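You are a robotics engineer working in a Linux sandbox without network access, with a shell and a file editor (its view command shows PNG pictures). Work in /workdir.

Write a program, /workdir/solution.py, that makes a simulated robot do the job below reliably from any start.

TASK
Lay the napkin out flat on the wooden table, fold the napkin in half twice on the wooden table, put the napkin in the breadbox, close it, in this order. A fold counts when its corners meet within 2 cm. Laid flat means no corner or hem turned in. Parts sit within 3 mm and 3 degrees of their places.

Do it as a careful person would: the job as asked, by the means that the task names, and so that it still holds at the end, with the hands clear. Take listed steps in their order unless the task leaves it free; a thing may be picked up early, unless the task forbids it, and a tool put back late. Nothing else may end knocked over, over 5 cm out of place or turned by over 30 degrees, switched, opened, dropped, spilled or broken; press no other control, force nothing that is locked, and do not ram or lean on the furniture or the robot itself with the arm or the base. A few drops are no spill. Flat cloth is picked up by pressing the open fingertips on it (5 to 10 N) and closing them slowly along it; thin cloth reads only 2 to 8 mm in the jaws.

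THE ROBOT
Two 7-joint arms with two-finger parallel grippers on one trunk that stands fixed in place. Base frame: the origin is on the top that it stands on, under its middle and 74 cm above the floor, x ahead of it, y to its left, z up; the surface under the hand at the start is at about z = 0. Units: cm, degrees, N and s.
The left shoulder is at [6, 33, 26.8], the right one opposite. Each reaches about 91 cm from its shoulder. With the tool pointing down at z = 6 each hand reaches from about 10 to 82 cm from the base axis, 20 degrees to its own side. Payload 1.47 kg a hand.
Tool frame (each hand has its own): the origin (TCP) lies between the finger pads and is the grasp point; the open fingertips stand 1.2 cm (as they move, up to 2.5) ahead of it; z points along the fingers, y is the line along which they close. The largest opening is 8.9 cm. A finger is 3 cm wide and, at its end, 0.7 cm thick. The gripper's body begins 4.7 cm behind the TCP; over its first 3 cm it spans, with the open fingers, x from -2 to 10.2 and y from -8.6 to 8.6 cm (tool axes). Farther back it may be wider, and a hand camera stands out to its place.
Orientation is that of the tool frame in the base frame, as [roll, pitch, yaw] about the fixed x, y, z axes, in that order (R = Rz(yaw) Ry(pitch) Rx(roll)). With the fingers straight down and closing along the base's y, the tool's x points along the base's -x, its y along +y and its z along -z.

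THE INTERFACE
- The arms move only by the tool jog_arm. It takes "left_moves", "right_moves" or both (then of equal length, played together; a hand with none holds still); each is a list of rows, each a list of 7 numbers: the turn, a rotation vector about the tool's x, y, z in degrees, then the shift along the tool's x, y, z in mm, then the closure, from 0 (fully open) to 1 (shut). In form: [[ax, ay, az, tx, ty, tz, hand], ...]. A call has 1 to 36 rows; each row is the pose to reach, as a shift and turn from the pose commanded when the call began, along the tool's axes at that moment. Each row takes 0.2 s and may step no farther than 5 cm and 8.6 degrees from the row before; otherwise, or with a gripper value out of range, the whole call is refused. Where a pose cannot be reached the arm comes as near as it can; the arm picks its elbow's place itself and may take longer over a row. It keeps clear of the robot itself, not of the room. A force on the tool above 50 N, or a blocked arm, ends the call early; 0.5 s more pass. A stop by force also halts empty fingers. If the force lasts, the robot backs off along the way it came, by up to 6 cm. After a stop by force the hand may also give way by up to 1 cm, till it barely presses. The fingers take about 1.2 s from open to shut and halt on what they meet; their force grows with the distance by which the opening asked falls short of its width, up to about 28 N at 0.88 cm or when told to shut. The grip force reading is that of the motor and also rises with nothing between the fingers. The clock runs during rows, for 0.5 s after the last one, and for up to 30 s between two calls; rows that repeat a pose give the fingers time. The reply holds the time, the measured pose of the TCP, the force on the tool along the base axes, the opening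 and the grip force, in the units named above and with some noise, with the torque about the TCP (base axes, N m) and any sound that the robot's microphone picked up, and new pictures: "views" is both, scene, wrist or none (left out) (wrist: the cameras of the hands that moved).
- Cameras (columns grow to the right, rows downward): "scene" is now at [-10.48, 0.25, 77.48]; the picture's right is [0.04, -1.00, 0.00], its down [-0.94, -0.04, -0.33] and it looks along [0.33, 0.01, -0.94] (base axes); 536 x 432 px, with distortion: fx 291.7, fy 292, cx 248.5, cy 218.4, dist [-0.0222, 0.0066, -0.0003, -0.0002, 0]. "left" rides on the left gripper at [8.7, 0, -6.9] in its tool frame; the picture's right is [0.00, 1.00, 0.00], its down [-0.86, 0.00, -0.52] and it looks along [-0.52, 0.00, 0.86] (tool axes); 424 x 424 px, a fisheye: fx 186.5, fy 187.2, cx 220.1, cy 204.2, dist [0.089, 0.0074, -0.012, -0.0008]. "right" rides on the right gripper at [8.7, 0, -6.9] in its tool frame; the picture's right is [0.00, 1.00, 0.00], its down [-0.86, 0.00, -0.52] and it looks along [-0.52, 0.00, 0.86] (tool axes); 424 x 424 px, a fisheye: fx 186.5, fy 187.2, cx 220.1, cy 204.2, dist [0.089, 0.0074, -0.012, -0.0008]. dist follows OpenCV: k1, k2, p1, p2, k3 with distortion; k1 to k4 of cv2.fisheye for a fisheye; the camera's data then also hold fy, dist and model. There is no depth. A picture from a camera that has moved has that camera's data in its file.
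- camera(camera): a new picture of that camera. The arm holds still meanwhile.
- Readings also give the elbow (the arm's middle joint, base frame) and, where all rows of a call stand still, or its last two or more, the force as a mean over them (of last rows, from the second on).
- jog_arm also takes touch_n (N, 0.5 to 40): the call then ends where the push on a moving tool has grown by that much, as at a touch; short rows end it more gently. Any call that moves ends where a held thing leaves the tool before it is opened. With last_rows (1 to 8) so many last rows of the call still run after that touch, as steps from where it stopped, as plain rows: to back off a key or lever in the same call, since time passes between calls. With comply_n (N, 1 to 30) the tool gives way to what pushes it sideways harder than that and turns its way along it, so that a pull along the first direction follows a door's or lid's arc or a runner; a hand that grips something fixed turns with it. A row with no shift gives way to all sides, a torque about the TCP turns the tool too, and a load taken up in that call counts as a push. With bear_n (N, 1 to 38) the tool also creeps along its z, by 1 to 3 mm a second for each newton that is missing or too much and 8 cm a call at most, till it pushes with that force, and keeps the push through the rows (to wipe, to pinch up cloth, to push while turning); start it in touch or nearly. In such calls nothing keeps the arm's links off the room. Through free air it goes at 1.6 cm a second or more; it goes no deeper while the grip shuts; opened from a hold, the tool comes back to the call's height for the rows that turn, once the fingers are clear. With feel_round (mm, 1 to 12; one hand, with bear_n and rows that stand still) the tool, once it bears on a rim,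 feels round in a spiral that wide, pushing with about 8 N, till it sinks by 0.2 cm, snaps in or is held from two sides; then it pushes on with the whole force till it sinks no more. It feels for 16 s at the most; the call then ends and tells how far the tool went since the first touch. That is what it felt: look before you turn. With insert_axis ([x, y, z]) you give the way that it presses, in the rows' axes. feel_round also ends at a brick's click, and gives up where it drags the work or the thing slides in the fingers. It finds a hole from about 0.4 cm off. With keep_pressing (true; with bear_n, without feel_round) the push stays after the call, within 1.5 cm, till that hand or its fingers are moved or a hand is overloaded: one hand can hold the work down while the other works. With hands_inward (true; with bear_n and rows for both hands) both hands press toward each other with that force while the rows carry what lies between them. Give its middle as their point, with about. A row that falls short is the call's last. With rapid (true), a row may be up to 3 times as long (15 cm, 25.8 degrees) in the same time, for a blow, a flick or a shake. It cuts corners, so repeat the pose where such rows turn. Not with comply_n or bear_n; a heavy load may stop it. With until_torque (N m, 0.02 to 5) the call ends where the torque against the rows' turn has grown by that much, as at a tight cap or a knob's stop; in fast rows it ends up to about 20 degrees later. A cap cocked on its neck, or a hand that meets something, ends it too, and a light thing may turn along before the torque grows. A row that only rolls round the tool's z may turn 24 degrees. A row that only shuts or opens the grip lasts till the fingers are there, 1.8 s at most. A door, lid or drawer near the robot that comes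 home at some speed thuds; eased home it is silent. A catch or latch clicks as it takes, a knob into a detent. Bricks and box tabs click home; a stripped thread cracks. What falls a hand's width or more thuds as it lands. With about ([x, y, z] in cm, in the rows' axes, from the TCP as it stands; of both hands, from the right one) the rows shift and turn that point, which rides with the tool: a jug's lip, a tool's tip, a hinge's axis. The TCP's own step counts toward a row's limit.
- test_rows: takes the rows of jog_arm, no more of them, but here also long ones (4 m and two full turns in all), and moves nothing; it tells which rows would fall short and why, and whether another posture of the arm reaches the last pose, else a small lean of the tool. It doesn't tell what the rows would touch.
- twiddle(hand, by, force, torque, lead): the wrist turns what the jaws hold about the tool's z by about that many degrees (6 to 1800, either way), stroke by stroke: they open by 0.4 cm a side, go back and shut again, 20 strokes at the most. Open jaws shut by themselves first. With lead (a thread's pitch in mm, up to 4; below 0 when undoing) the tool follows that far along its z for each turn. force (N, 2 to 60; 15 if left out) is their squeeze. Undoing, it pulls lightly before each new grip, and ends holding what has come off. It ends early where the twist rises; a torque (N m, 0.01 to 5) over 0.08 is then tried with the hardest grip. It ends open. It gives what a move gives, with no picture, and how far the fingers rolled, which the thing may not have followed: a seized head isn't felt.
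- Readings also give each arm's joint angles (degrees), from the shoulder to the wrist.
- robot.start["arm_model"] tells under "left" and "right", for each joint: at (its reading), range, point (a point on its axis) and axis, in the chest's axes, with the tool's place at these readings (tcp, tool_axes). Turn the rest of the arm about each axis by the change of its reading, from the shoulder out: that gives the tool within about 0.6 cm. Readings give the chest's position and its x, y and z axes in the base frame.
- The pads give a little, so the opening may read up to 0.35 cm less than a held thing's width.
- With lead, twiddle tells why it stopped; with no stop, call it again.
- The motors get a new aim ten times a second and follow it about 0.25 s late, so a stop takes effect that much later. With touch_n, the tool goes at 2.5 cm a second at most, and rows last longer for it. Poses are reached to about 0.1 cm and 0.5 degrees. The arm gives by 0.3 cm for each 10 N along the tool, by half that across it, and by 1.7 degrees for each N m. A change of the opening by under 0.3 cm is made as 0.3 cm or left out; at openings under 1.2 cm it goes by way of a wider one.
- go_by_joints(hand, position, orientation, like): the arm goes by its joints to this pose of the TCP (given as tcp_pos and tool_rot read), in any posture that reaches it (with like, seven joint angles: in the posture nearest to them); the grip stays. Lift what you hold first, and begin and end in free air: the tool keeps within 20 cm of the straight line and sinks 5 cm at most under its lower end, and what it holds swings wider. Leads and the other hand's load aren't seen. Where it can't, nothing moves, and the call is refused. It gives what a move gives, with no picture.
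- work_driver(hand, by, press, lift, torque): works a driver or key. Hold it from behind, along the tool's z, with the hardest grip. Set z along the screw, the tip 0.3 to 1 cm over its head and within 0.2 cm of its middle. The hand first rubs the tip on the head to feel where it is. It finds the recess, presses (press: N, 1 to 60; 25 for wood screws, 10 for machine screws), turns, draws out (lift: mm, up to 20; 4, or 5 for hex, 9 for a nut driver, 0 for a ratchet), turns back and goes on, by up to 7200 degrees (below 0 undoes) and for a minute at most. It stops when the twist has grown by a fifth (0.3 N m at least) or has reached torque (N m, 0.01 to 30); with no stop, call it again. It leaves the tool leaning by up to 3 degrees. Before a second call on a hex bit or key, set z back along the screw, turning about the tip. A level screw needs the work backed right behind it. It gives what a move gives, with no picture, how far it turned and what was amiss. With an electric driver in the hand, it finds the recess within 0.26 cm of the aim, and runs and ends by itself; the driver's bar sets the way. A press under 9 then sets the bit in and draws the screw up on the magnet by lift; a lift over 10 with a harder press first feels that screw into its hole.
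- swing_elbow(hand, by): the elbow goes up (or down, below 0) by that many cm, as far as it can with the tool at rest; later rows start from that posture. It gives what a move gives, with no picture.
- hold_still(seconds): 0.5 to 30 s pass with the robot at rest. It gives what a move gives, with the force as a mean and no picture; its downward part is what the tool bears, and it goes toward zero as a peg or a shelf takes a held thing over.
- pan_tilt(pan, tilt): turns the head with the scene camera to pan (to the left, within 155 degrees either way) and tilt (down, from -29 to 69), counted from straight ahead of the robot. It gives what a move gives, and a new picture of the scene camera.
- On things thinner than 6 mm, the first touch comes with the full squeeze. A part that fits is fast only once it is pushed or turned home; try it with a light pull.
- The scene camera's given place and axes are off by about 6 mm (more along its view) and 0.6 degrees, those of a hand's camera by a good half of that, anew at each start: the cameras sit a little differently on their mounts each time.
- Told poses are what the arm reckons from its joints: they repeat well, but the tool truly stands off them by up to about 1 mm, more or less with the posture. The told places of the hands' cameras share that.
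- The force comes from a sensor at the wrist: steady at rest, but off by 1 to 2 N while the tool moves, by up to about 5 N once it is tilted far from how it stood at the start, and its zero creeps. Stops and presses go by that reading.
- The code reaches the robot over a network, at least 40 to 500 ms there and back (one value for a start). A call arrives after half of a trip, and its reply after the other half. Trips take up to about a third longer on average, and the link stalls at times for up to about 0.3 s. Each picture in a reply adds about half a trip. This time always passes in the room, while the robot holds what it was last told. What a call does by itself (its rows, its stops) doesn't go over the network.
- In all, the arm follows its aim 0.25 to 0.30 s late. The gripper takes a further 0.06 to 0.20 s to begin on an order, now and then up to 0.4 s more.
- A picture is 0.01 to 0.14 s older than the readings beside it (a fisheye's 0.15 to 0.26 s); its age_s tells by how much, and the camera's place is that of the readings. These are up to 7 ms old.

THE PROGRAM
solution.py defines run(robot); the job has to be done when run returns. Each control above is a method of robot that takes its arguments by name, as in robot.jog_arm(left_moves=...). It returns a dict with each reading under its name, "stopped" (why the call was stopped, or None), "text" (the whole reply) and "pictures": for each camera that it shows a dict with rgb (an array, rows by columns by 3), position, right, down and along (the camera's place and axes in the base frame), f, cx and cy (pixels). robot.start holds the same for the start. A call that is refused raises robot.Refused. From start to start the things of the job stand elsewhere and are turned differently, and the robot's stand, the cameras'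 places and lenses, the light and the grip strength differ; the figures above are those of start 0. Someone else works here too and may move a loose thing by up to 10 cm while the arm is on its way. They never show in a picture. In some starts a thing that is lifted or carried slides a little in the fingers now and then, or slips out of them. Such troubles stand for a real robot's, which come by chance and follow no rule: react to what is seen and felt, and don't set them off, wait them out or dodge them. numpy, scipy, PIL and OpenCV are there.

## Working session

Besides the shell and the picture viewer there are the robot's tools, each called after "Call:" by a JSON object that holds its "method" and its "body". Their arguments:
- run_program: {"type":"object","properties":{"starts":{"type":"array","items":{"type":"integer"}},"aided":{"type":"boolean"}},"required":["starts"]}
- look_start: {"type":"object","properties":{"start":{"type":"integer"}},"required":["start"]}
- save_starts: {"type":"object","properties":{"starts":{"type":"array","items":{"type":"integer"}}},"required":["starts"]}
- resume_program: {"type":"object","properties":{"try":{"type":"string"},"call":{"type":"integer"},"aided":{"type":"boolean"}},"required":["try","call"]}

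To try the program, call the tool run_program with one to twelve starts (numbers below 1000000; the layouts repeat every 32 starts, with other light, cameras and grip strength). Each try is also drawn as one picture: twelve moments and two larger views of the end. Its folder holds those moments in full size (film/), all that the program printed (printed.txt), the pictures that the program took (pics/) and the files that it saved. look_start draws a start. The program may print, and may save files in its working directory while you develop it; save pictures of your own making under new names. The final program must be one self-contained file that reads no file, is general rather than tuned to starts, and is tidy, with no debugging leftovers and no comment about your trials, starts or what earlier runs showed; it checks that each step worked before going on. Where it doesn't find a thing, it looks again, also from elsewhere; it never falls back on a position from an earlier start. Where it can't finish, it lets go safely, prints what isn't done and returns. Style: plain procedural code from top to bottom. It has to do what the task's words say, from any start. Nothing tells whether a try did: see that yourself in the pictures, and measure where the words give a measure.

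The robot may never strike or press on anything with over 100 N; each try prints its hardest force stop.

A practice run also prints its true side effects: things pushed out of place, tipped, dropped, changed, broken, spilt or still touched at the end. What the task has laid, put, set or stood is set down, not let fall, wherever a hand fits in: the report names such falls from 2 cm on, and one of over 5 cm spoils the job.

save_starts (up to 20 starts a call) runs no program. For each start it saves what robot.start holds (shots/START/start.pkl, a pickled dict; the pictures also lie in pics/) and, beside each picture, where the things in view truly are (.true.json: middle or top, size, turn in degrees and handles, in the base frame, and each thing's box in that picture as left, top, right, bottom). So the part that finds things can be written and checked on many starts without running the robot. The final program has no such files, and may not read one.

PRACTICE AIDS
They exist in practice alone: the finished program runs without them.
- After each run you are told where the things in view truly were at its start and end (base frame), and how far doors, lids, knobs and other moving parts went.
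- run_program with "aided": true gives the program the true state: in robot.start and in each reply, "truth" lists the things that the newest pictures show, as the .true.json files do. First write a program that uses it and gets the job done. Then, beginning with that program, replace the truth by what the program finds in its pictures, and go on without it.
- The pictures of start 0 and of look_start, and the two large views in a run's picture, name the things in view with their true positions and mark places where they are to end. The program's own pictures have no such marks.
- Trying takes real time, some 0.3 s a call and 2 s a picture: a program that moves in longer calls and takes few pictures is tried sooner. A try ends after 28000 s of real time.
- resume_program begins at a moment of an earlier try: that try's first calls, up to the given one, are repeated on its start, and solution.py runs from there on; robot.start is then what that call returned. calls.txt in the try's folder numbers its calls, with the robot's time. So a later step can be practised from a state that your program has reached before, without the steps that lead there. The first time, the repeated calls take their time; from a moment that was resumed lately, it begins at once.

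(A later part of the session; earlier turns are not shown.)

```bash
cd /workdir/dev; sed -n 420,900p main.py
```

```text
    area = cv2.contourArea(rim.astype(np.float32))
    dent = max(cv2.pointPolygonTest(c.astype(np.float32), tuple(map(float, p)), True) for p in rim[::3])
    log("   rect", {k: v.round(1).tolist() for k, v in corners.items()}, "yaw", round(yaw), "sides", sides.round(1), "short", np.round(list(short.values()), 1), "area", round(area), "dent", round(dent, 1))
    return {"corners": corners, "yaw": yaw, "sides": sides, "short": short, "area": area, "dent": dent}


def nearly_open(r):
    return 29 < r["sides"].min() and r["sides"].max() < 38 and r["area"] > 1020


def lies_open(r):
    """Whether it is open but for pleats; a hem that is turned in shortens two opposite sides."""
    sides = r["sides"]
    return sides.min() > 31 and np.maximum(sides[:2], sides[2:]).min() > 32.8 and r["area"] > 1080 and r["dent"] < 2.1 and max(r["short"].values()) < 1.7


def lies_well(r):
    """Whether the hands can get at it for the first fold."""
    c = r["corners"]
    return abs(r["yaw"]) < 15 and all(can_pinch(h, c[out * s], out * s + r["yaw"]) for h, s in SIDES for out in (45, 135))


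def corner_close(corner, out):
    """A corner as seen from straight above and near, how far its tip falls short of it, and how short or blunt the tip is."""
    go("left", P(corner - 8 * unit(out), 12, out), 0)
    rim = outline(cloth_mask(top_view(picture("left", f"c{out:.0f}"), 0.1)))
    for _ in range(2):
        better = corner_near(rim, corner, out, 8)
        if better is None or np.linalg.norm(rim - better, axis=1).min() > 6:
            return corner, 3.0, 3.0
        corner = better
    near = rim[np.linalg.norm(rim - corner, axis=1) < 7]
    short = (corner - near) @ unit(out)
    blunt = np.ptp(near[short < short.min() + 0.4] @ unit(out + 90))
    log("     corner", round(out), "short %.2f blunt %.2f" % (short.min(), blunt))
    return corner, short.min(), max(short.min(), blunt - 1.05)


def stroke(corner, out):
    """Pins a corner with one finger and strokes its curled tip flat with the other."""
    h, spot = "left", corner - 4.2 * unit(out)
    descend(reach_over({h: (spot, cam_for(h, spot, out))}, 1.2, {h: -1.5 * unit(out)}))
    widths = [1.2] * 5 + [2, 3, 4, 5, 6, 6]
    play({h: [off(S[h], unit(out) * (w - 1.2) / 2) for w in widths]}, grips={h: [closure(w) for w in widths]}, bear_n=3)
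    show("stroked", h)
    move({h: shifted(h, dz=7)}, 3.5)


def inspect(r):
    """The rectangle again, with each corner looked at closely and stroked if it is curled, and the flaw that is left at each."""
    corners, short, flaws = {}, {}, {}
    for c in (135, 45, -45, -135):
        corners[c], short[c], flaws[c] = corner_close(r["corners"][c], c + r["yaw"])
        if 0.8 < flaws[c] < 2.0:
            log("   curled", c, round(flaws[c], 2)); nap()
            stroke(corners[c], c + r["yaw"])
            corners[c], short[c], flaws[c] = corner_close(corners[c], c + r["yaw"])
    log("   close", {k: v.round(1).tolist() for k, v in corners.items()}, "flaws", np.round(list(flaws.values()), 2), "sides", sides_of(corners).round(1), "diag", np.round([np.linalg.norm(corners[c] - corners[c - 180]) - short[c] - short[c - 180] for c in (45, 135)], 2)); nap()
    return {**r, "corners": corners, "short": short, "sides": sides_of(corners)}, flaws


def diagonals(r):
    """The tips of the corners, and the two diagonals between them, the shorter first, each with the bearing of its left end."""
    c = {out: xy - r["short"][out] * unit(out + r["yaw"]) for out, xy in r["corners"].items()}
    return c, *sorted((np.linalg.norm(c[a] - c[a - 180]), a) for a in (45, 135))


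def square_up(r):
    """Pulls the shorter diagonal out to its length, or the folds' corners would pass each other by."""
    c, (least, a), (most, _) = diagonals(r)
    outs = {"left": angle(c[a] - c[a - 180]), "right": angle(c[a - 180] - c[a])}
    spots = {h: c[end] - 4.0 * unit(outs[h]) for h, end in (("left", a), ("right", a - 180))}
    descend(reach_over({h: (spots[h], cam_for(h, spots[h], outs[h])) for h in HANDS}, 0.4))
    play({h: [S[h]] * 5 for h in HANDS}, bear_n=4)
    pull = np.linspace(0, (np.clip(most - 0.2, 46.9, 47.4) - least) / 2 + 0.25, 7)[[1, 2, 3, 4, 5, 6, 6, 6]]
    play({h: [off(S[h], unit(outs[h]) * t) for t in pull] for h in HANDS}, bear_n=4)
    show("pulled", *HANDS)
    move({h: shifted(h, dz=6) for h in HANDS}, 2.5)


def open_hem(r, turned):
    """The hem by which to draw an open napkin in. The table's edge combs the two trailing corners out; taking the right hem brings each corner round to them in turn."""
    doubtful = turned + [c for i, c in enumerate(CORNERS) if r["sides"][[i - 1, i]].max() < CLOTH - 0.5]
    for face in (180, -90) if -45 in doubtful and -135 not in doubtful else (-90, 180):
        pair = {}
        for h, s in SIDES:
            c = wrap(face - 45 * s)
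            pair[h] = (r["corners"][c] - unit(c + r["yaw"]) * np.clip(r["short"][c] - 0.6, 0, 6), face + r["yaw"] - s * SKEW)
        if all(can_pinch(h, *pair[h]) for h in HANDS) and line_of(pair["right"][0], pair["left"][0]) < 197:
            return pair


def assign(a, b):
    """The ways in which the two hands can take these two tips, each with the side to which the edge from a to b then faces."""
    for (right, left), side in (((a, b), 1), ((b, a), -1)):
        line = line_of(right[0], left[0])
        if -20 < line < 197 and can_pinch("right", *right) and can_pinch("left", *left):
            yield {"right": right, "left": left}, side, abs(line - 90)


def best_hem(sv):
    """The best hem on the rim that the two hands can take: its score, their tips with the bearings for the pinches, and the side to which it faces."""
    o, n = sv["rim"], len(sv["rim"])
    ends = tips(sv, 35)
    best = (0, None, 0)
    for a in ends:
        for b in ends:
            i, j = a["i"], b["i"]
            run = np.arange(i, i + (j - i) % n) % n
            length, chord = 0.2 * len(run), np.linalg.norm(o[j] - o[i])
            if not 23 < chord < 35.5 or length > min(chord / 0.86, 38):
                continue
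            share = sv["hem"][run[10:-10]].mean()
            score, grips = share - 0.04 * abs(chord - 33), []
            for t, way in ((a, 1), (b, -1)):
                along = angle(o[(t["i"] + 40 * way) % n] - o[(t["i"] + 8 * way) % n])
                diagonal = along + 180 + way * 45
                tip = corner_near(o, t["at"] + 0.5 * unit(diagonal), diagonal)
                short = 2.0 if tip is None else (tip - t["at"]) @ unit(diagonal)
                square = abs(short - 0.5) < 0.6 and t["bend"] < 105
                score += min(t["runs"][way > 0], 8) / 60 - 0.1 * np.clip(short - 0.8, 0, 1.5)
                grips.append((tip, along + 180 + way * (90 - SKEW)) if square else (t["at"] - 0.8 * unit(t["out"]), t["out"]))
            log("   hem?", o[i].round(1), o[j].round(1), round(chord, 1), round(share, 2), round(score, 2))
            for pair, side, turn in assign(*grips):
                merit = score - 0.0007 * turn - 0.06 * side - 0.08 * (side == S.get("side"))
                if share > 0.6 and merit > best[0]:
                    best = (merit, pair, side)
    return best


def long_way(sv):
    """The two ends of a napkin that lies drawn out along its diagonal, one of them a little way along a hem, so that the two flaps between them are unlike."""
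    o, n = sv["rim"], len(sv["rim"])
    far = np.linalg.norm(o[::3, None] - o[::3], axis=2)
    if far.max() < 36:
        return None
    ends = [3 * i for i in np.unravel_index(far.argmax(), far.shape)]
    options = []
    for i, j in (ends, ends[::-1]):
        for way in (1, -1):
            run = min((hem_from(sv, j, way) - j) * way % n, 45)
            k = (j + way * run) % n
            axis = angle(o[k] - o[i])
            out = axis if run < 25 else axis + wrap(sv["heading"][(k - 8 * way) % n] - 90 - axis) * 0.7
            for pair, _, _ in assign((o[i] + 0.8 * unit(axis), axis + 180), (o[k] - 0.8 * unit(out), out)):
                options.append((run + 15 * (np.linalg.norm(o[j] - S["used"][-1]) > 15), pair))
    return max(options, key=lambda t: t[0])[1] if options else None


def best_tip(sv):
    """The place to hang the napkin from, a free corner if there is one, and its bearing."""
    o = sv["rim"]
    centre = o.mean(0)
    options = [(t["at"], t["out"], min(t["bend"], 90) / 10 + np.minimum(t["runs"], 7).sum()) for t in tips(sv, 40)]
    options += [(o[i], sv["heading"][i] - 90, -10) for i in range(0, len(o), 10)]
    options += [(p + unit(out) * BITE, out, -30) for p in (centre + o[::20]) / 2 for out in (0, 90)]
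    merit = lambda t: t[2] + 0.5 * np.linalg.norm(t[0] - centre) + (1.5 if centre[0] < 24 else 0) * (t[0][0] - centre[0]) - 2 * max(0, 22 - np.linalg.norm(t[0] - BITE * unit(t[1]) - BASE["left"])) - 12 * sum(np.linalg.norm(t[0] - q) < 8 for q in S["used"])
    options = [t for t in options if can_pinch("left", t[0], t[1])]
    if not options:
        raise Trouble("no part of the napkin can be reached")
    return max(options, key=merit)[:2]


def take(pair):
    pinch({h: (*grip, cam_for(h, *grip)) for h, grip in pair.items()})


def lay_flat(last=None):
    """Works the napkin open until it lies flat and square, and gives its rectangle."""
    before = pulls = ease = 0
    while S["rounds"] > 0 and time.time() - S["t0"] < S["real"]:
        S["rounds"] -= 1
        try:
            if zone()[1] < middle()[1] + 20 and (last or zone()[1] - zone()[0] < 46):
                push_lid_aside()
            sv = find_napkin("u%02d" % (ROUNDS - S["rounds"]))
            r = rectangle(sv["rim"])
            turned = [c for c, short in r["short"].items() if short > 1.6]
            if lies_open(r) and lies_well(r):
                r, flaws = inspect(r)
                turned = [c for c in CORNERS if flaws[c] > 0.97 + ease / 3]
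                _, (least, _), (most, _) = diagonals(r)
                square = least > max(46.75, most - 0.8) - ease / 2
                if not turned and square and min(r["sides"].min() + 0.35, (r["sides"][:2] + r["sides"][2:]).min() / 2) > 33.25 - ease:
                    return r
                if not turned and not square and pulls < 2:
                    log("-> square")
                    pulls += 1
                    square_up(r)
                    continue
                ease = min(ease + 0.12, 0.6)
            merit, hem, side = best_hem(sv)
            ends = long_way(sv) if last == "drape" else None
            pair = open_hem(r, turned) if nearly_open(r) else None
            if pair:
                log("-> open", turned, pair)
                last, before, pulls, S["side"] = "spread", 0, 0, -1
                take(pair)
                spread(-1, SKEW, TAUT)
            elif hem and r["area"] > 340 and (last or r["area"] > 450) and merit > (0.58 if ends else 0.45) and (last != "spread" or r["area"] > min(before + 40, 950)):
                log("-> spread", round(merit, 2), side, hem)
                last, before, S["side"] = "spread", r["area"], side
                take(hem)
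                spread(side, SKEW, TAUT)
            elif ends:
                log("-> long way", ends)
                last, S["side"] = "long", 0
                take(ends)
                spread(-1, 90, min(span()[2] + 5, 38))
            else:
                tip, out = best_tip(sv)
                log("-> drape", tip.round(1), round(out))
                last = "drape"
                drape(tip, out)
        except Trouble as e:
            log("   TROUBLE:", e)
            before = 0
            recover()
    raise Trouble("the napkin would not lie flat")


def overview(tag, xy, z):
    view = look(tag, xy, z)
    update_things(view)
    return {**rectangle(outline(cloth_mask(view))), "view": view}


def waves(view, spot, across):
    """The check pattern on each side of a spot as a complex number, its phase counted from the spot along this bearing."""
    u, v = np.meshgrid(3.4 + np.arange(40) * CHECK / 20, np.arange(-1.1, 1.2, 0.2))
    found = []
    for s in (u, -u):
        pts = spot + s[..., None] * unit(across) + v[..., None] * unit(across + 90)
        red, seen = np.minimum(sample(view["red"], pts), 0.7), sample(view["ok"], pts) > 0.9
        red = (red - (red * seen).sum() / (seen.sum() + 1)) * seen
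        found.append((red * np.exp(-2j * np.pi * s / CHECK)).mean())
    return np.array(found)


def waves_under(h, spot, across):
    return waves(top_view(picture(h, "ridge"), 0.3), spot, across)


def drift(before, now, gathered):
    """How far the line between the two sides has gone to the left, when each should have come in by half of what was gathered."""
    moved = wrap(np.angle(before / (now + 1e-9)) * CHECK / (2 * np.pi) + [gathered / 2, -gathered / 2], CHECK)
    log("   servo moved", (moved - [gathered / 2, -gathered / 2]).round(2), "amp", abs(before).round(2), abs(now).round(2))
    return moved.mean() * (abs(now).min() > 0.02)


def in_place(hands):
    return dict.fromkeys(hands, np.zeros(2))


def lengths(tag):
    if "truth" in S:
        k = np.array(S["truth"]["napkin"]["own_corners"])[:, :2] - S["right"][:2]
        _, line, gap = span()
        a, b = k @ unit(line), k @ unit(line + 90)
        if gap > 20:
            log("  == true", tag, *(f"{h} w {width(h)} off {(b[m].max() + b[m].min()) / 2:+.2f} long {np.ptp(b[m]):.1f} k {a[m][b[m].argmin()] - a[m][b[m].argmax()]:+.1f} |" for h, m in (("left", a > 15), ("right", a < 15))))
        else:
            log("  == true", tag, "w", width("left"), width("right"), "off", np.round([(b[i] + b[j]) / 2 for i, j in ((0, 1), (2, 3), (0, 3), (1, 2)) if abs(b[i] - b[j]) > 10], 2), "along", a.round(1), "across", b.round(1))


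def take_middle(r):
    """Pinches the napkin up along its middle line, which runs between two rows of checks; the checks also show whether both sides came in alike."""
    ends = {h: (r["corners"][45 * s] + r["corners"][135 * s]) / 2 for h, s in SIDES}
    line = angle(ends["left"] - ends["right"])
    poses, before = reach_over({h: (ends[h] - 1.7 * s * unit(line), line) for h, s in SIDES}, 5.2), {}
    for h in HANDS:
        before[h] = waves_under(h, poses[h][:2], line + 90)
        mid = -np.angle(-before[h].prod()) * CHECK / (4 * np.pi)
        before[h] = before[h] * np.exp(2j * np.pi * mid / CHECK)
        poses[h] = off(poses[h], (mid - 0.28) * unit(line + 90))
        log("   aim", h, round(mid, 2), poses[h][:2].round(2))
    lengths("hover")
    descend(poses)
    press(HANDS, 5.2)
    gather(in_place(HANDS), 5.2)
    misses = [drift(before[h], waves_under(h, S[h][:2], line + 90), 4.7 - width(h)) for h in HANDS]
    log("  == misses", np.round(misses, 2)); lengths("pinched")
    if min(map(width, HANDS)) < 0.135 or np.abs(np.subtract(misses, 0.15)).max() > 0.8:
        let_go(HANDS)
        raise Trouble("the napkin was not caught by its middle")


def take_strip(r):
    """Gathers the strip into a ridge midway between its open corners. A low ridge comes first, so that the layers bend together; the checks then show where the line has gone, and the hands gather the rest from there."""
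    c = r["corners"]
    line = angle(0.7 * (c[45] - c[-45]) + 0.3 * (c[135] - c[-135])) - 90
    far = (c[45] + c[-45]) / 2
    spots = {"left": far - 1.7 * unit(line), "right": far + (((c[135] + c[-135]) / 2 - far) @ unit(line) + 1.7) * unit(line)}
    log("   spots", spots, round(line, 1))
    poses = reach_over({h: (spots[h], line + 90 - 90 * s) for h, s in SIDES}, 5.3)
    descend(poses)
    press(HANDS, 5.3)
    gather(in_place(HANDS), 5.3, 2.7)
    play({h: [shifted(h, dz=0.3), shifted(h, dz=0.9), shifted(h, dz=2.5)] for h in HANDS}, dict.fromkeys(HANDS, closure(3.1)))
    move({h: [at(poses[h], 9)] * 2 for h in HANDS}, grips=dict.fromkeys(HANDS, closure(S["second"])))
    for h in HANDS:
        poses[h] = off(poses[h], unit(line + 90) * drift(waves(r["view"], spots[h], line + 90), waves_under(h, spots[h], line + 90), 2.2))
    lengths("hover")
    descend(poses)
    press(HANDS, S["second"])
    gather(in_place(HANDS), S["second"])
    if S.get("peek"):
        log("  == misses", {h: round(drift(waves(r["view"], spots[h], line + 90), waves_under(h, S[h][:2], line + 90), S["second"] + 1.7 - width(h)), 2) for h in HANDS}); lengths("pinched")
    if min(map(width, HANDS)) < 0.05:
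        raise Trouble("a pinch came up empty")


def held_line(pull=0.3):
    """Gives a function for the two hands' poses as they carry a line between them: its middle, height and bearing, and the hands' lean."""
    (_, line, gap), cams = span(), {h: S[h][3] for h in HANDS}
    return lambda xy, z, to, lean=(0, 0), pull=pull: {h: q + np.r_[0, 0, 0, 0, lean] for h, q in abreast(np.asarray(xy, float), z, to, gap + pull, {h: cams[h] + to - line for h in HANDS}).items()}


def leave(way, tall, opening, floor=0.0, down=18):
    """Lets go of a ridge and lays it over this way with the back finger, like a flap, down to this slope."""
    let_go(HANDS, opening)
    arc = [(0, tall)] + [(opening / 2 - 0.1 + tall * c, tall * s) for c, s in map(unit, np.linspace(80, down, 4))]
    move({h: [at(off(S[h], along * unit(way)), floor + 2.35 + z) for along, z in arc + [(arc[-1][0], 8.5)]] for h in HANDS}, 1.5)


def state(tag, new=True):
    if S.get("peek"):
        if new:
            picture("left", tag)
        if "truth" in S:
            k = np.array(S["truth"]["napkin"]["own_corners"])
            log("  ==", tag, "call", S["n"], "w", width("left"), width("right"), "k0", k[0], "rel0", (k[1:] - k[0]).round(1).tolist(), "top", S["truth"]["napkin"]["top_z"], "max", pairs()[5].round(1))


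def fold_once(r):
    """Lifts the napkin by its middle line and draws it in over the table's far edge, which combs the halves together."""
    take_middle(r)
    (mid, line, _), stage = span(), held_line()
    x, y = S["edge"], zone()[0] + 19.5
    carry(together(stage(mid, 19, line), stage([x + 3, y], 20, 90), stage([x + 3, y], 20, 90)), 2.5); state("Ah")
    carry(together(*[stage([x + s, y], z, 90) for s, z in ((3, 9), (-1, 6.5), (-8, 4.4), (-16.5, 3.4))]), 2); state("Ad")
    leave(180, 1.5, 3.6)
    r = overview("Aend", [x - 14, y], 24); state("Ae", False)
    return r


def across_box(stage, *places):
    """Stages for a held line that runs along the box's left wall: how far to the left of the box's middle, and how high."""
    box, yaw = S["box"][:2], S["box"][2]
    return together(*[stage(box + s * unit(yaw + 90), z, yaw) for s, z in places])


def fold_again(r):
    """Lifts the strip by its middle and draws it over the box's left rim, which combs the layers together, down onto the table."""
    take_strip(r); state("Bp", False)
    (mid, line, _), stage = span(), held_line()
    hang = 17.1 - (S["second"] + 2.2) / 2 + 4.3
    carry(together(stage(mid, hang, line), stage(mid, hang + 5, line)), 2.5)
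    carry(across_box(stage, (7.5, hang + 5), (7.5, hang + 5), (7.5, hang), (7.5, hang)), 2.5); state("Bh")
    raise_elbows(HANDS)
    carry(across_box(stage, (13, hang), (9.6 + hang, 3.5), (28.5, 3.3)), 2); state("Bd")
    root = span()[0]
    leave(S["box"][2] + 90, (S["second"] + 2.2) / 2 - 0.8, 3.0, down=S["down"]); state("Bl")
    r = overview("Bend", root - [4, 4], 18); state("Be", False)
    S["root"] = (root - (r["corners"][-135] + r["corners"][-45]) / 2) @ unit(S["box"][2] + 90)
    log("   root", round(S["root"], 2))
    return r


def take_flap(r):
    """Takes the folded napkin by the flap along its last fold: one finger pins the flap's root while the other scoops it up."""
    c, opening = r["corners"], 6.0
    line = angle(c[45] + c[-45] - c[135] - c[-135])
    out = unit(line + 90)
    start = (c[-45] + c[-135]) / 2 @ out + S["root"] + opening / 2 - 0.3
    ends = {"left": c[45] - 1.7 * unit(line), "right": c[135] + 1.7 * unit(line)}
    descend(reach_over({h: (ends[h] + (start - ends[h] @ out) * out, line + 90 - 90 * s) for h, s in SIDES}, opening, dict.fromkeys(HANDS, 3 * out)))
    press(HANDS, opening)
    gather(dict.fromkeys(HANDS, -0.48 * out), opening); state("Cp")
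    if min(map(width, HANDS)) < 0.1:
        raise Trouble("the folded napkin was missed")


def stow(r):
    """Lifts the folded napkin and draws it into the box over the left rim."""
    take_flap(r)
    stage, hang = held_line(0.1), S["root"] + 4.1
    mid, line, _ = span()
    carry(together(stage(mid - 5 * unit(line + 90), hang + 1, line)), 2)
    carry(across_box(stage, (16, hang + 1), (16, hang), (16, hang)), 2); state("Ch")
    raise_elbows(HANDS)
    carry(across_box(stage, (10.2, hang), (14.2 - hang, 4.1), (-5, 3.9)), 2); state("Cd")
    leave(S["box"][2] - 90, 16.3 - S["root"], 2.0, 0.6, 35)
    go("left", P(S["box"][:2] - [4, 0], 19, 0), 0)
    pic = picture("left", "Cend"); state("Ce", False); lid_truth()
    return rectangle(outline(cloth_mask(top_view(pic, 1.0))))


def in_box_axes(xy):
    """How far from the box's middle, by the larger of the two ways along its walls."""
    return np.abs((xy - S["box"][:2]) @ unit(S["box"][2] + np.array([0, 90]))).max(-1)


def measure(name):
    """The top of the box or lid as fit_square gives it, seen from straight above."""
    for tries in range(5):
        z = RIM if name == "box" else np.interp(in_box_axes(S["lid"][:2]), [0.5, 1, 11, 13, 23, 24], PLATE + np.array([RIM - 0.6, RIM, RIM, 3, 2.5, 0]))
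        spot, high = S[name][:2] - [4, 0], 10 * (tries == 2)
        go("left", P(spot, z + 14 + high, 0), 0)
        pic = picture("left", name)
        seen, knob = find_knob(top_view(pic, z + KNOB), S["lid"], 16 + high) if name == "lid" else (0, None)
        score, place = find_square(top_view(pic, 0), z, *((knob, 3) if seen > 0.3 else (S[name], 12 + high)))
        fit = fit_square(pic, place[:2], place[2], z) if score > 0.25 else None
        log("   measure", name, round(seen, 2), round(score, 2), place.round(1), None if fit is None else fit.round(2)); lid_truth()
        if score > 0.25:
            S[name] = place if fit is None else fit[:3]
        if fit is not None and not high and np.linalg.norm(fit[:2] - [4, 0] - spot) < 2.5:
            return fit
    raise Trouble(f"the {name} can't be made out")


def take_lid():
    """Grips the lid's knob, and gives the height of the hand at which the lid would stand on the table."""
    for _ in range(4):
        fit = measure("lid")
        pose = P(fit[:2] - KNOB * np.radians(fit[4:]) / 2, fit[3] + KNOB - 0.2, fit[2])
        move({"left": at(pose, pose[2] + 4.5)}, grips={"left": closure(6.5)})
        if not move({"left": pose}, 1.0, touch_n=5)["stopped"]:
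            play({"left": [S["left"]] * 2}, grips={"left": 1})
            show("knob", "left")
            if 2.6 < width("left") < 3.7:
                return S["left"][2] - (fit[3] - PLATE) * (fit[3] > PLATE + 0.6)
        leave_lid()
    raise Trouble("the lid's knob was missed")


def leave_lid():
    S["lid"][:2] = S["left"][:2]
    let_go(["left"], 6.5)
    move({"left": shifted("left", dz=6)})


def push_lid_aside():
    """Slides the lid to the left, to make room for the napkin."""
    rise()
    park_right()
    take_lid()
    move({"left": shifted("left", dy=middle()[1] + 22 - zone()[1])}, 2.5)
    leave_lid()


def beside_box(z, gap=3.0):
    return P(S["box"][:2] + (SIDE + gap) * unit(S["box"][2] + 90), z, S["box"][2])


def set_lid_beside(low):
    """Takes the held lid off the box and stands it on the table, well clear of it."""
    carry({"left": [at(S["left"], low + RIM + 2), beside_box(low + RIM + 2), beside_box(low + 2), beside_box(low + 2, 12)]}, 3)
    move({"left": beside_box(low - 0.5, 12)}, 0.4, touch_n=3)


def seat_lid(low):
    """Carries the held lid over the box, lines it up by sight, and works it down into the rim; tells whether it sank in."""
    h, box = "left", S["box"]
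    above = P(box[:2], low + RIM + 2, box[2])
    carry({h: [at(S[h], low + 1), beside_box(low + 1), beside_box(above[2]), above, above]}, 3)
    for _ in range(4):
        fit = fit_square(picture(h, "held"), S[h][:2], S[h][3], S[h][2] - low + PLATE)
        log("   held", None if fit is None else fit.round(2), S[h].round(2)); lid_truth()
        if fit is None or np.linalg.norm(fit[4:]) > 2.5:
            return False
        miss = box - fit[:3] + HELD_BIAS
        if np.linalg.norm(miss[:2]) < 0.07 and abs(miss[2]) < 0.45:
            break
        goal = S[h] + [miss[0], miss[1], 0, miss[2], 0, 0]
        carry({h: [goal, goal]})
    slid = S[h][2] - low + PLATE + 0.2 - fit[3]
    on_rim = low + RIM + slid * (abs(slid) > 0.35)
    carry({h: at(S[h], on_rim - 1.2)}, 0.4, touch_n=3)
    show("touch", h)
    centre = S[h]
```

```bash
cd /workdir/dev; sed -n 900,990p main.py; echo ------; cat r16.py; echo ------; cat r15.py; echo -----; cat res.py; echo ----; cat mkres.py; cat build.sh
```

```text
    centre = S[h]
    for wide in (0.25, 0.55):
        rows = [[*wide * min(1, a / 360) * unit(a), 0, 2.4 * wide * unit(2.4 * a)[1], 0, 0] for a in range(0, 900, 45)] + [np.zeros(6)] * 2
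        play({h: [at(centre + row, S[h][2]) for row in rows]}, bear_n=6)
        show("wiggled", h); log("   sunk", round(S[h][2] - on_rim, 2), "slid", round(slid, 2))
        if -1.2 < S[h][2] - on_rim < -0.55:
            break
    return -1.5 < S[h][2] - on_rim < -0.3


def close_box(tries=7):
    """Puts the lid on the box; tells whether it is seen to sit in place."""
    for _ in range(tries):
        try:
            if in_box_axes(S["lid"][:2]) < SIDE + 6:
                set_lid_beside(take_lid())
                leave_lid()
            box = measure("box")
            low = take_lid()
            sunk = seat_lid(low)
            if not sunk:
                set_lid_beside(low)
            leave_lid()
            if sunk:
                miss = measure("lid") - box
                log("   seat", miss.round(2))
                if np.linalg.norm(miss[:2]) < 0.9 and abs(miss[2]) < 2.5 and miss[3] < 0.88 and np.linalg.norm(miss[4:]) < 1.1:
                    return True
        except Trouble as e:
            log("   TROUBLE:", e)
            if S["grip"]["left"] > 0.97:
                if width("left") > 2:
                    move({"left": at(S["left"], 3.5)}, 0.5, touch_n=3)
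                leave_lid()
    return False


ROUNDS = 16


def pairs():
    k = np.array(S["truth"]["napkin"]["own_corners"])
    return np.sort(np.linalg.norm(k[:, None] - k, axis=2)[np.triu_indices(4, 1)])


def run(robot):
    begin(robot)
    S.update(rounds=ROUNDS, real=1700, t0=time.time(), used=[], peek=True, out={})
    if not survey_table():
        print("not found")
        return
    job()


def is_strip(r):
    s = r["sides"]
    return abs(r["yaw"]) < 15 and all(16 < s[i] < 18.3 and 32.5 < s[i + 1] < 35.6 for i in (0, 2)) and r["dent"] < 1.6


def is_packet(r):
    return abs(r["yaw"]) < 25 and 15.5 < r["sides"].min() and r["sides"].max() < 20 and r["dent"] < 2.2


def is_stowed(r):
    return 15 < r["sides"].min() and r["sides"].max() < 21 and in_box_axes(np.array(list(r["corners"].values()))).max() < SIDE / 2 - 0.2


def job():
    steps = ((lambda r: lay_flat(), lambda r: True), (fold_once, is_strip), (fold_again, is_packet), (stow, is_stowed))
    done, r = 0, None
    while done < len(steps) and (done or S["rounds"] > 0 and time.time() - S["t0"] < S["real"]):
        step, check = steps[done]
        try:
            r = step(r)
            done = done + 1 if check(r) else 0
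        except Trouble as e:
            log("   TROUBLE:", e)
            recover()
            r = rectangle(find_napkin("again")["rim"])
            S["rounds"] -= 1
            done = 3 if done == 3 and S["rounds"] > -3 and is_packet(r) and in_box_axes(r["corners"][-45]) > SIDE / 2 + 1.5 else 0
        log("DONE", done)
    if done == len(steps):
        log("CLOSED", close_box())
    rise(18)
------


def run(robot):
    begin(robot)
    S.update(rounds=20, real=2000, t0=time.time(), used=[], peek=True, out={})
    if not survey_table():
        print("not found")
        return
    try:
        while True:
            r = lay_flat()
            log("FLAT"); nap()
            try:
                r = fold_once(r); log("STRIP", is_strip(r))
                break
            except Trouble as e:
                log("   TROUBLE:", e)
                recover()
        r = fold_again(r); log("PACKET", is_packet(r))
        r = stow(r); log("STOWED", is_stowed(r))
    except Exception as e:
        import traceback
        log("   GAVE UP:", e, traceback.format_exc() if not isinstance(e, Trouble) else "")
        recover()
    rise()
    park_right()
    if time.time() - S["t0"] < 3000:
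        log("CLOSED", close_box(2))
    rise(18); show("end")
------


def run(robot):
    restore(robot)
    S["force"] = 3
    r = rectangle(find_napkin("u")["rim"])
    r["short"] = dict.fromkeys(CORNERS, 0.0)
    k = np.array(S["truth"]["napkin"]["own_corners"])[:, :2]
    square_up({**r, "corners": {c: k[np.argmax(k @ unit(c))] for c in CORNERS}})
    r = rectangle(find_napkin("u")["rim"])
    r = fold_once(r); log("strip", is_strip(r))
    r = fold_again(r); log("packet", is_packet(r))
    r = stow(r); log("stowed", is_stowed(r))
    log("CLOSED", close_box())
    rise(18)
-----


def restore(robot):
    begin(robot)
    S.update(rounds=ROUNDS, real=1500, t0=time.time(), used=[], peek=True, out={}, skew=50, mount={"left": np.array([-0.209, 0.39, -0.02]), "right": np.array([-0.009, 0.359, -0.04])}, box=np.array([38.2, -13.6, 0.0]), lid=np.array([39.272, 66.91, -0.034]), edge=54.36)
----
import pickle,sys,numpy as np
d=pickle.load(open(sys.argv[1],'rb'))['S']
f=lambda a:np.round(a,3).tolist()
open('res.py','w').write(f'''

def restore(robot):
    begin(robot)
    S.update(rounds=ROUNDS, real=1500, t0=time.time(), used=[], peek=True, out={{}}, skew=50, mount={{"left": np.array({f(d["mount"]["left"])}), "right": np.array({f(d["mount"]["right"])})}}, box=np.array({f(d["box"])}), lid=np.array({f(d["lid"])}), edge={d["edge"]:.2f})
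''')
cd /workdir/dev; cat base.py vis.py vbox.py main.py "$@" > ../solution.py; python -c "import ast;ast.parse(open('/workdir/solution.py').read())"
```

```bash
cd /workdir/dev; cat vis.py vbox.py
```

```text
RES = 0.2
X0, X1, Y0, Y1 = -24.0, 72.0, -50.0, 100.0
GX, GY = np.meshgrid(np.arange(X1, X0, -RES), np.arange(Y1, Y0, -RES), indexing="ij")


def project(pic, pts):
    d = np.asarray(pts, float) - pic["position"]
    x, y, z = d @ pic["right"], d @ pic["down"], d @ pic["along"]
    k = pic["dist"]
    if pic["model"] == "fisheye":
        r = np.hypot(x, y) + 1e-9
        th = np.arctan2(r, z)
        s = th * (1 + k[0] * th**2 + k[1] * th**4 + k[2] * th**6 + k[3] * th**8) / r
        a, b, ok = x * s, y * s, th < 1.06
    else:
        zz = np.maximum(z, 1e-3)
        x, y = x / zz, y / zz
        r2 = np.minimum(x * x + y * y, 4.0)
        s = 1 + k[0] * r2 + k[1] * r2**2 + k[4] * r2**3
        a = x * s + 2 * k[2] * x * y + k[3] * (r2 + 2 * x * x)
        b = y * s + k[2] * (r2 + 2 * y * y) + 2 * k[3] * x * y
        ok = z > 1
    u, v = pic["f"] * a + pic["cx"], pic["fy"] * b + pic["cy"]
    h, w = pic["rgb"].shape[:2]
    return u, v, ok & (u > 1) & (u < w - 2) & (v > 1) & (v < h - 2)


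def to_xy(cols_rows):
    p = np.asarray(cols_rows, float)
    return np.stack([X1 - p[..., 1] * RES, Y1 - p[..., 0] * RES], -1)


def to_px(xy):
    p = np.asarray(xy, float)
    return np.stack([(Y1 - p[..., 1]) / RES, (X1 - p[..., 0]) / RES], -1)


def sample(img, xy):
    p = to_px(xy).astype(np.float32)
    q = p.reshape(-1, 1, 2) if p.ndim != 3 else p
    return cv2.remap(img.astype(np.float32), q[..., 0], q[..., 1], cv2.INTER_LINEAR).reshape(p.shape[:-1])


def disc(cm):
    n = 2 * int(round(cm / RES)) + 1
    return cv2.getStructuringElement(cv2.MORPH_ELLIPSE, (n, n))


def own_hand(pic):
    """Pixels of a hand camera that show its own fingers or housing."""
    g = cv2.GaussianBlur(pic["rgb"].max(2).astype(np.float32), (0, 0), 0.8)
    hide = np.zeros(g.shape, np.uint8)
    if pic["model"] == "fisheye":
        hide[215:] = g[215:] < 0.36 * np.percentile(g[40:300, 100:330], 70)
        hide = cv2.dilate(cv2.morphologyEx(hide, cv2.MORPH_OPEN, np.ones((5, 5), np.uint8)), np.ones((5, 5), np.uint8))
        hide[322:] = 1
    return hide


def top_view(pic, z=0.15):
    u, v, ok = project(pic, np.stack([GX, GY, np.full_like(GX, z)], -1))
    u, v = u.astype(np.float32), v.astype(np.float32)
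    ok &= cv2.remap(own_hand(pic), u, v, cv2.INTER_NEAREST) == 0
    src = pic["rgb"].astype(np.float32)
    rgb = cv2.GaussianBlur(cv2.remap(cv2.GaussianBlur(src, (0, 0), 0.5), u, v, cv2.INTER_LINEAR), (0, 0), 0.7)
    log = np.log(rgb + 2)
    red, yellow = log[..., 0] - log[..., 1], log[..., 1] - log[..., 2]
    on = ok & (GX > -10) & (GX < 52) & (GY > -45) & (GY < 80)
    bright = on & (log[..., 1] > np.percentile(log[..., 1][on], 30))
    wood = bright & (yellow > np.percentile(yellow[bright], 80) - 0.1)
    wood &= red < np.percentile(red[wood], 30) + 0.06
    return {"rgb": rgb, "ok": ok, "red": red - np.median(red[wood]), "yellow": yellow - np.median(yellow[wood]), "light": log[..., 1] - np.median(log[..., 1][wood]), "eye": np.array(pic["position"])}


def cloth_mask(view):
    checks = (view["ok"] & (view["red"] > 0.36) & (view["yellow"] < -0.1 + 0.15 * view["red"])).astype(np.uint8)
    checks = cv2.morphologyEx(checks, cv2.MORPH_OPEN, np.ones((2, 2), np.uint8))
    if checks.sum() < 30:
        return np.zeros_like(checks)
    near = cv2.dilate(checks, disc(3.0)) > 0
    inner = (cv2.dilate(checks, disc(1.0)) > 0) & (cv2.erode(near.astype(np.uint8), disc(3.0)) > 0) | (checks > 0)
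    cloth = np.median(view["yellow"][inner])
    wood = (view["ok"] & ~near & (view["yellow"] > cloth + 0.06) & (view["red"] < 0.09)).astype(np.float32)
    level = (cloth + (cv2.GaussianBlur(view["yellow"] * wood, (0, 0), 12)) / (cv2.GaussianBlur(wood, (0, 0), 12) + 1e-3)) / 2
    mask = (view["ok"] & near & ((view["yellow"] < level) & (GX < S.get("edge", X1) - 0.4) | (checks > 0))).astype(np.uint8)
    mask = cv2.morphologyEx(cv2.morphologyEx(mask, cv2.MORPH_CLOSE, disc(0.4)), cv2.MORPH_OPEN, np.ones((3, 3), np.uint8))
    n, labels = cv2.connectedComponents(mask)
    best = np.argmax(np.bincount(labels[checks > 0], minlength=n)[1:]) + 1
    rim = max(cv2.findContours((labels == best).astype(np.uint8), cv2.RETR_EXTERNAL, cv2.CHAIN_APPROX_NONE)[0], key=len)
    return cv2.drawContours(np.zeros_like(mask), [rim], 0, 1, -1)


def outline(mask):
    """The mask's rim as points 0.2 cm apart, counterclockwise seen from above."""
    rims = cv2.findContours(mask, cv2.RETR_EXTERNAL, cv2.CHAIN_APPROX_NONE)[0]
    if not rims:
        return np.zeros((0, 2))
    p = to_xy(max(rims, key=len)[:, 0])
    if np.sum(p[:, 0] * np.roll(p[:, 1], -1) - p[:, 1] * np.roll(p[:, 0], -1)) < 0:
        p = p[::-1]
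    p = (p + np.roll(p, 1, 0) + np.roll(p, -1, 0)) / 3
    p = np.vstack([p, p[:1]])
    s = np.r_[0, np.cumsum(np.linalg.norm(np.diff(p, axis=0), axis=1))]
    t = np.arange(0, s[-1], 0.2)
    return np.stack([np.interp(t, s, p[:, 0]), np.interp(t, s, p[:, 1])], -1)


CHECK = 2.96


def weave(view, mask, centres, spread=1.5):
    """Direction (modulo 90 degrees) and strength of the check pattern round each centre."""
    off = np.stack(np.meshgrid(*[np.arange(-3.2, 3.3, 0.4)] * 2), -1).reshape(-1, 2)
    pts = centres[:, None] + off
    w = sample(cv2.erode(mask, disc(0.2)), pts) * np.exp(-(off**2).sum(1) / (2 * spread**2))
    val = np.minimum(sample(view["red"], pts), 0.7)
    total = w.sum(1, keepdims=True) + 1e-6
    val = (val - (val * w).sum(1, keepdims=True) / total) * w / total
    turns = np.arange(0, 180, 3.0)
    amp = np.abs(val @ np.exp(2j * np.pi / CHECK * off @ unit(turns)))
    both = np.sqrt(amp[:, :30] * amp[:, 30:]) + (amp[:, :30] + amp[:, 30:]) / 2
    return turns[both.argmax(1)], both.max(1)


def survey(view, mask):
    """The rim with, for each point, its heading, its bend, and whether it runs along the weave as a hem does."""
    o = outline(mask)
    ahead, behind = np.roll(o, -6, 0) - o, o - np.roll(o, 6, 0)
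    heading = np.degrees(np.arctan2(*(ahead + behind).T[::-1]))
    ahead, behind = np.roll(o, -12, 0) - np.roll(o, -2, 0), np.roll(o, 2, 0) - np.roll(o, 12, 0)
    bend = wrap(np.degrees(np.arctan2(*ahead.T[::-1]) - np.arctan2(*behind.T[::-1])))
    grain, strength = weave(view, mask, o + 1.3 * unit(heading + 90).T)
    seen = sample(cv2.erode(view["ok"].astype(np.uint8), disc(0.6)), o) > 0.5
    skew = wrap(heading - grain, 90)
    return {"rim": o, "heading": heading, "bend": bend, "skew": skew, "strength": strength, "seen": seen, "hem": seen & (np.abs(skew) < 17) & (strength > 0.06)}


def hem_from(sv, i, way):
    """Index of the farthest rim point up to which a hem runs from the corner i."""
    n = len(sv["rim"])
    end, misses = i, 0
    for k in range(6, min(190, n // 2)):
        j = (i + way * k) % n
        if sv["hem"][j]:
            end, misses = j, max(0, misses - 1)
        else:
            misses += 1
        if misses > 11 or (k > 12 and abs(sv["bend"][j]) > 50):
            break
    return end


def tips(sv, least=50):
    """Convex points of the rim, each with the two hems that leave it."""
    b, o = sv["bend"], sv["rim"]
    found = []
    for i in np.flatnonzero((b > least) & sv["seen"]):
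        if b[i] < np.roll(b, 10 - i)[:21].max():
            continue
        ends = [hem_from(sv, i, way) for way in (1, -1)]
        found.append({"i": i, "at": o[i], "bend": b[i], "ends": ends, "runs": [float(np.linalg.norm(o[j] - o[i])) for j in ends],
                      "out": angle(o[i] - (o[(i + 12) % len(o)] + o[i - 12]) / 2)})
    return found


SIDE, RIM, PLATE, KNOB = 24.0, 5.0, 1.2, 3.0


def brown_mask(view):
    cloth = cv2.dilate(cloth_mask(view), disc(0.4)) > 0
    brown = view["ok"] & ~cloth & (view["red"] > 0.035) & (view["red"] - 0.2 * view["light"] > 0.13) & (view["light"] < -0.1)
    return brown.astype(np.float32), view["ok"] & ~cloth


def find_square(view, top, near, within=12):
    """Best place of a brown square block of this height, as (score, [x, y, yaw]); the view is one of the table's plane."""
    tone = 4 * np.clip(view["red"], 0, 0.3) - 0.5 * np.clip(view["light"], -1.6, 0.3)
    tone[view["yellow"] + view["red"] < -0.2] = 0
    tone[~brown_mask(view)[1]] = np.nan
    eye = view["eye"]
    along = np.linspace(-11, 11, 12)

    def score(centres, yaw):
        total = 0
        for k in range(4):
            n, t = unit(yaw + 90 * k), unit(yaw + 90 * k + 90)
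            p = centres[:, None] + n * SIDE / 2 + along[:, None] * t
            z = np.where((eye[:2] - centres) @ n > SIDE / 2, 0, top)[:, None, None]
            p = eye[:2] + (p - eye[:2]) * eye[2] / (eye[2] - z)
            total = total + np.nan_to_num(np.clip(sample(tone, p - 0.7 * n) - sample(tone, p + 0.7 * n), -0.3, 0.6), nan=0.1).mean(1) / 4
        return total

    best = (0.0, np.r_[near[:2], 0.0])
    for reach, step, turns in ((within, 1.0, np.arange(-45, 45, 5.0)), (1, 0.2, np.arange(-4, 4.1, 1))):
        grid = best[1][:2] + np.stack(np.meshgrid(*[np.arange(-reach, reach + 0.01, step)] * 2), -1).reshape(-1, 2)
        for yaw in best[1][2] + turns:
            s = score(grid, yaw)
            if s.max() > best[0]:
                best = (float(s.max()), np.r_[grid[s.argmax()], wrap(yaw, 90)])
    return best


def find_knob(view, near=None, reach=14):
    """The grey spot with brown wood all round it, as (score, place)."""
    def ring(img, inner, outer):
        kernel = disc(outer).astype(np.float32)
        if inner:
            m = int(round((outer - inner) / RES))
            kernel[m:-m, m:-m] -= disc(inner)
        return cv2.filter2D(img.astype(np.float32), -1, kernel / kernel.sum())
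    brown, seen = brown_mask(view)
    grey = np.where(view["ok"], np.clip(-(view["red"] + 0.5 * view["yellow"]) * 5 + 0.2, 0, 1), 0)
    around = ring(brown, 2.6, 6.0) / (ring(view["ok"], 2.6, 6.0) + 0.05)
    score = ring(grey, 0, 1.6) * np.clip((around - 0.45) / 0.3, 0, 1)
    if near is not None:
        score = score * (np.hypot(GX - near[0], GY - near[1]) < reach)
    i = np.unravel_index(score.argmax(), score.shape)
    w = grey * (np.hypot(GX - GX[i], GY - GY[i]) < 2.4) + 1e-12
    return float(score[i]), np.array([(GX * w).sum(), (GY * w).sum()]) / w.sum()


def far_edge(view, y0, y1):
    """Where the table ends between these two y, or None."""
    cols = (GY[0] > y0) & (GY[0] < y1)
    bare = view["ok"] & (cloth_mask(view) == 0)
    step = 0
    for level in (view["light"], 2 * view["yellow"]):
        level = np.where(bare, level, np.nan)[:, cols]
        step = step + np.nan_to_num(np.minimum(np.abs(np.roll(level, -4, 0) - np.roll(level, 4, 0)), 0.6)).mean(1) * (GX[:, 0] > 40)
    w = np.maximum(step - 0.6 * step.max(), 0) * (np.abs(GX[:, 0] - GX[step.argmax(), 0]) < 2)
    return float(w @ GX[:, 0] / w.sum()) if step.max() > 0.15 else None


def fit_square(pic, centre, yaw, z):
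    """Fits a square's top to its edges in the picture: x, y, yaw, height and the slopes along x and y, or None."""
    logs = np.log(cv2.GaussianBlur(pic["rgb"].astype(np.float32), (0, 0), 0.7) + 2)
    tone = 3 * (logs[..., 0] - logs[..., 1]) - logs[..., 1]
    tone[cv2.dilate(own_hand(pic), np.ones((3, 3), np.uint8)) > 0] = np.nan
    eye = np.array(pic["position"])
    fit = np.array([*centre, yaw, z, 0.0, 0.0])
    for reach in (2.4, 1.2, 0.8, 0.8):
        d = np.linspace(-reach, reach, 49)
        rows, gaps, sides = [], [], []
        for k in range(4):
            n, t = unit(fit[2] + 90 * k), unit(fit[2] + 90 * k + 90)
            for s in np.linspace(-10.5, 10.5, 22):
                p = n * (SIDE / 2 + d[:, None, None]) + t * (s + np.linspace(-0.4, 0.4, 5)[:, None])
                u, v, ok = project(pic, np.dstack([p + fit[:2], fit[3] + p @ np.radians(fit[4:])]))
                line = np.where(ok, cv2.remap(tone, u.astype(np.float32), v.astype(np.float32), cv2.INTER_LINEAR), np.nan).mean(1)
                lo, hi = np.flatnonzero(np.r_[True, np.isnan(line[:24])])[-1], 24 + np.flatnonzero(np.r_[np.isnan(line[24:]), True])[0]
                if lo > 19 or hi < 30:
                    continue
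                rise = line[lo:hi] - line[hi - 3:hi].mean()
                inside = np.flatnonzero(rise > 0.45)
                if len(inside) < 3 or inside[-1] > len(rise) - 5:
                    continue
                j = inside[-1] + np.argmax(rise[inside[-1]:] < 0.3)
                edge = np.interp(0.3, rise[[j, j - 1]], d[lo:hi][[j, j - 1]])
                p = n * SIDE / 2 + t * s
                lever = n @ (p + fit[:2] - eye[:2]) / (eye[2] - fit[3])
                weight = 1 / (1 + max(lever, 0.5) ** 2)
                rows.append(weight * np.array([*n, -np.radians(s), lever, *(lever * np.radians(p))]))
                gaps.append(weight * edge)
                sides.append(k)
        if np.sum(np.bincount(sides, minlength=4) >= 5) < 3:
            return None
        rows, gaps, w = np.array(rows), np.array(gaps), np.ones(len(gaps))
        prior = np.diag([0, 0, 0, 0.05, 0.015, 0.015]) * (reach / 0.8) ** 2
        for _ in range(6):
            step = np.linalg.lstsq(np.vstack([rows * w[:, None], prior]), np.r_[gaps * w, prior @ (np.r_[fit[:3], z, 0, 0] - fit)], rcond=None)[0]
            miss = np.abs(gaps - rows @ step)
            w = 1 / np.sqrt(1 + (miss / (2 * np.median(miss) + 0.005)) ** 2)
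        fit = fit + step
    return fit if np.median(miss) < 0.05 else None


def mount_error(pic):
    """How far a hand camera truly sits from its told place (right, down, along), from the outlines of its own open fingertips."""
    edges = [((x, 4.44, 1.2), (0, -0.7, 0.7)) for x in np.linspace(-1.1, 1.0, 8)]
    edges += [((1.5, y, 1.2), (0.7, 0, 0.7)) for y in np.linspace(4.65, 4.95, 8)]
    edges += [((1.5, 5.14, z), (0.4, 0.9, 0)) for z in np.linspace(0.2, 0.9, 8)]
    at, out = (np.vstack([a, a * [1, -1, 1]]) for a in np.array(edges).transpose(1, 0, 2))
    tool = np.array([[0, 1, 0], [-0.856, 0, -0.517], [-0.517, 0, 0.856]])
    lens = {**pic, "position": np.zeros(3), "right": np.eye(3)[0], "down": np.eye(3)[1], "along": np.eye(3)[2]}
    grey = np.minimum(pic["rgb"].max(2), np.percentile(pic["rgb"].max(2)[230:270, 180:260], 30)).astype(np.float32)
    best = np.zeros(3)
    for reach, gap, blur in ((1.4, 0.2, 1.5), (0.3, 0.1, 1.0), (0.08, 0.1, 1.0)):
        img = cv2.GaussianBlur(grey, (0, 0), blur)
        grid = best + np.stack(np.meshgrid(*[np.linspace(-reach, reach, 15)] * 3), -1).reshape(-1, 3)
        score = 0
        for side in (1, -1):
            u, v, _ = project(lens, (at + side * gap * out - [8.7, 0, -6.9]) @ tool.T - grid[:, None])
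            score = score + side * cv2.remap(img, u.astype(np.float32), v.astype(np.float32), cv2.INTER_LINEAR).mean(1)
        best = grid[score.argmax()]
    return best - MOUNT_BIAS, score.max() / grey.max()


MOUNT_BIAS = np.array([0.02, -0.19, 0.42])


def corrected(pic, error):
    return {**pic, "position": np.array(pic["position"]) + error @ np.array([pic["right"], pic["down"], pic["along"]])}
```

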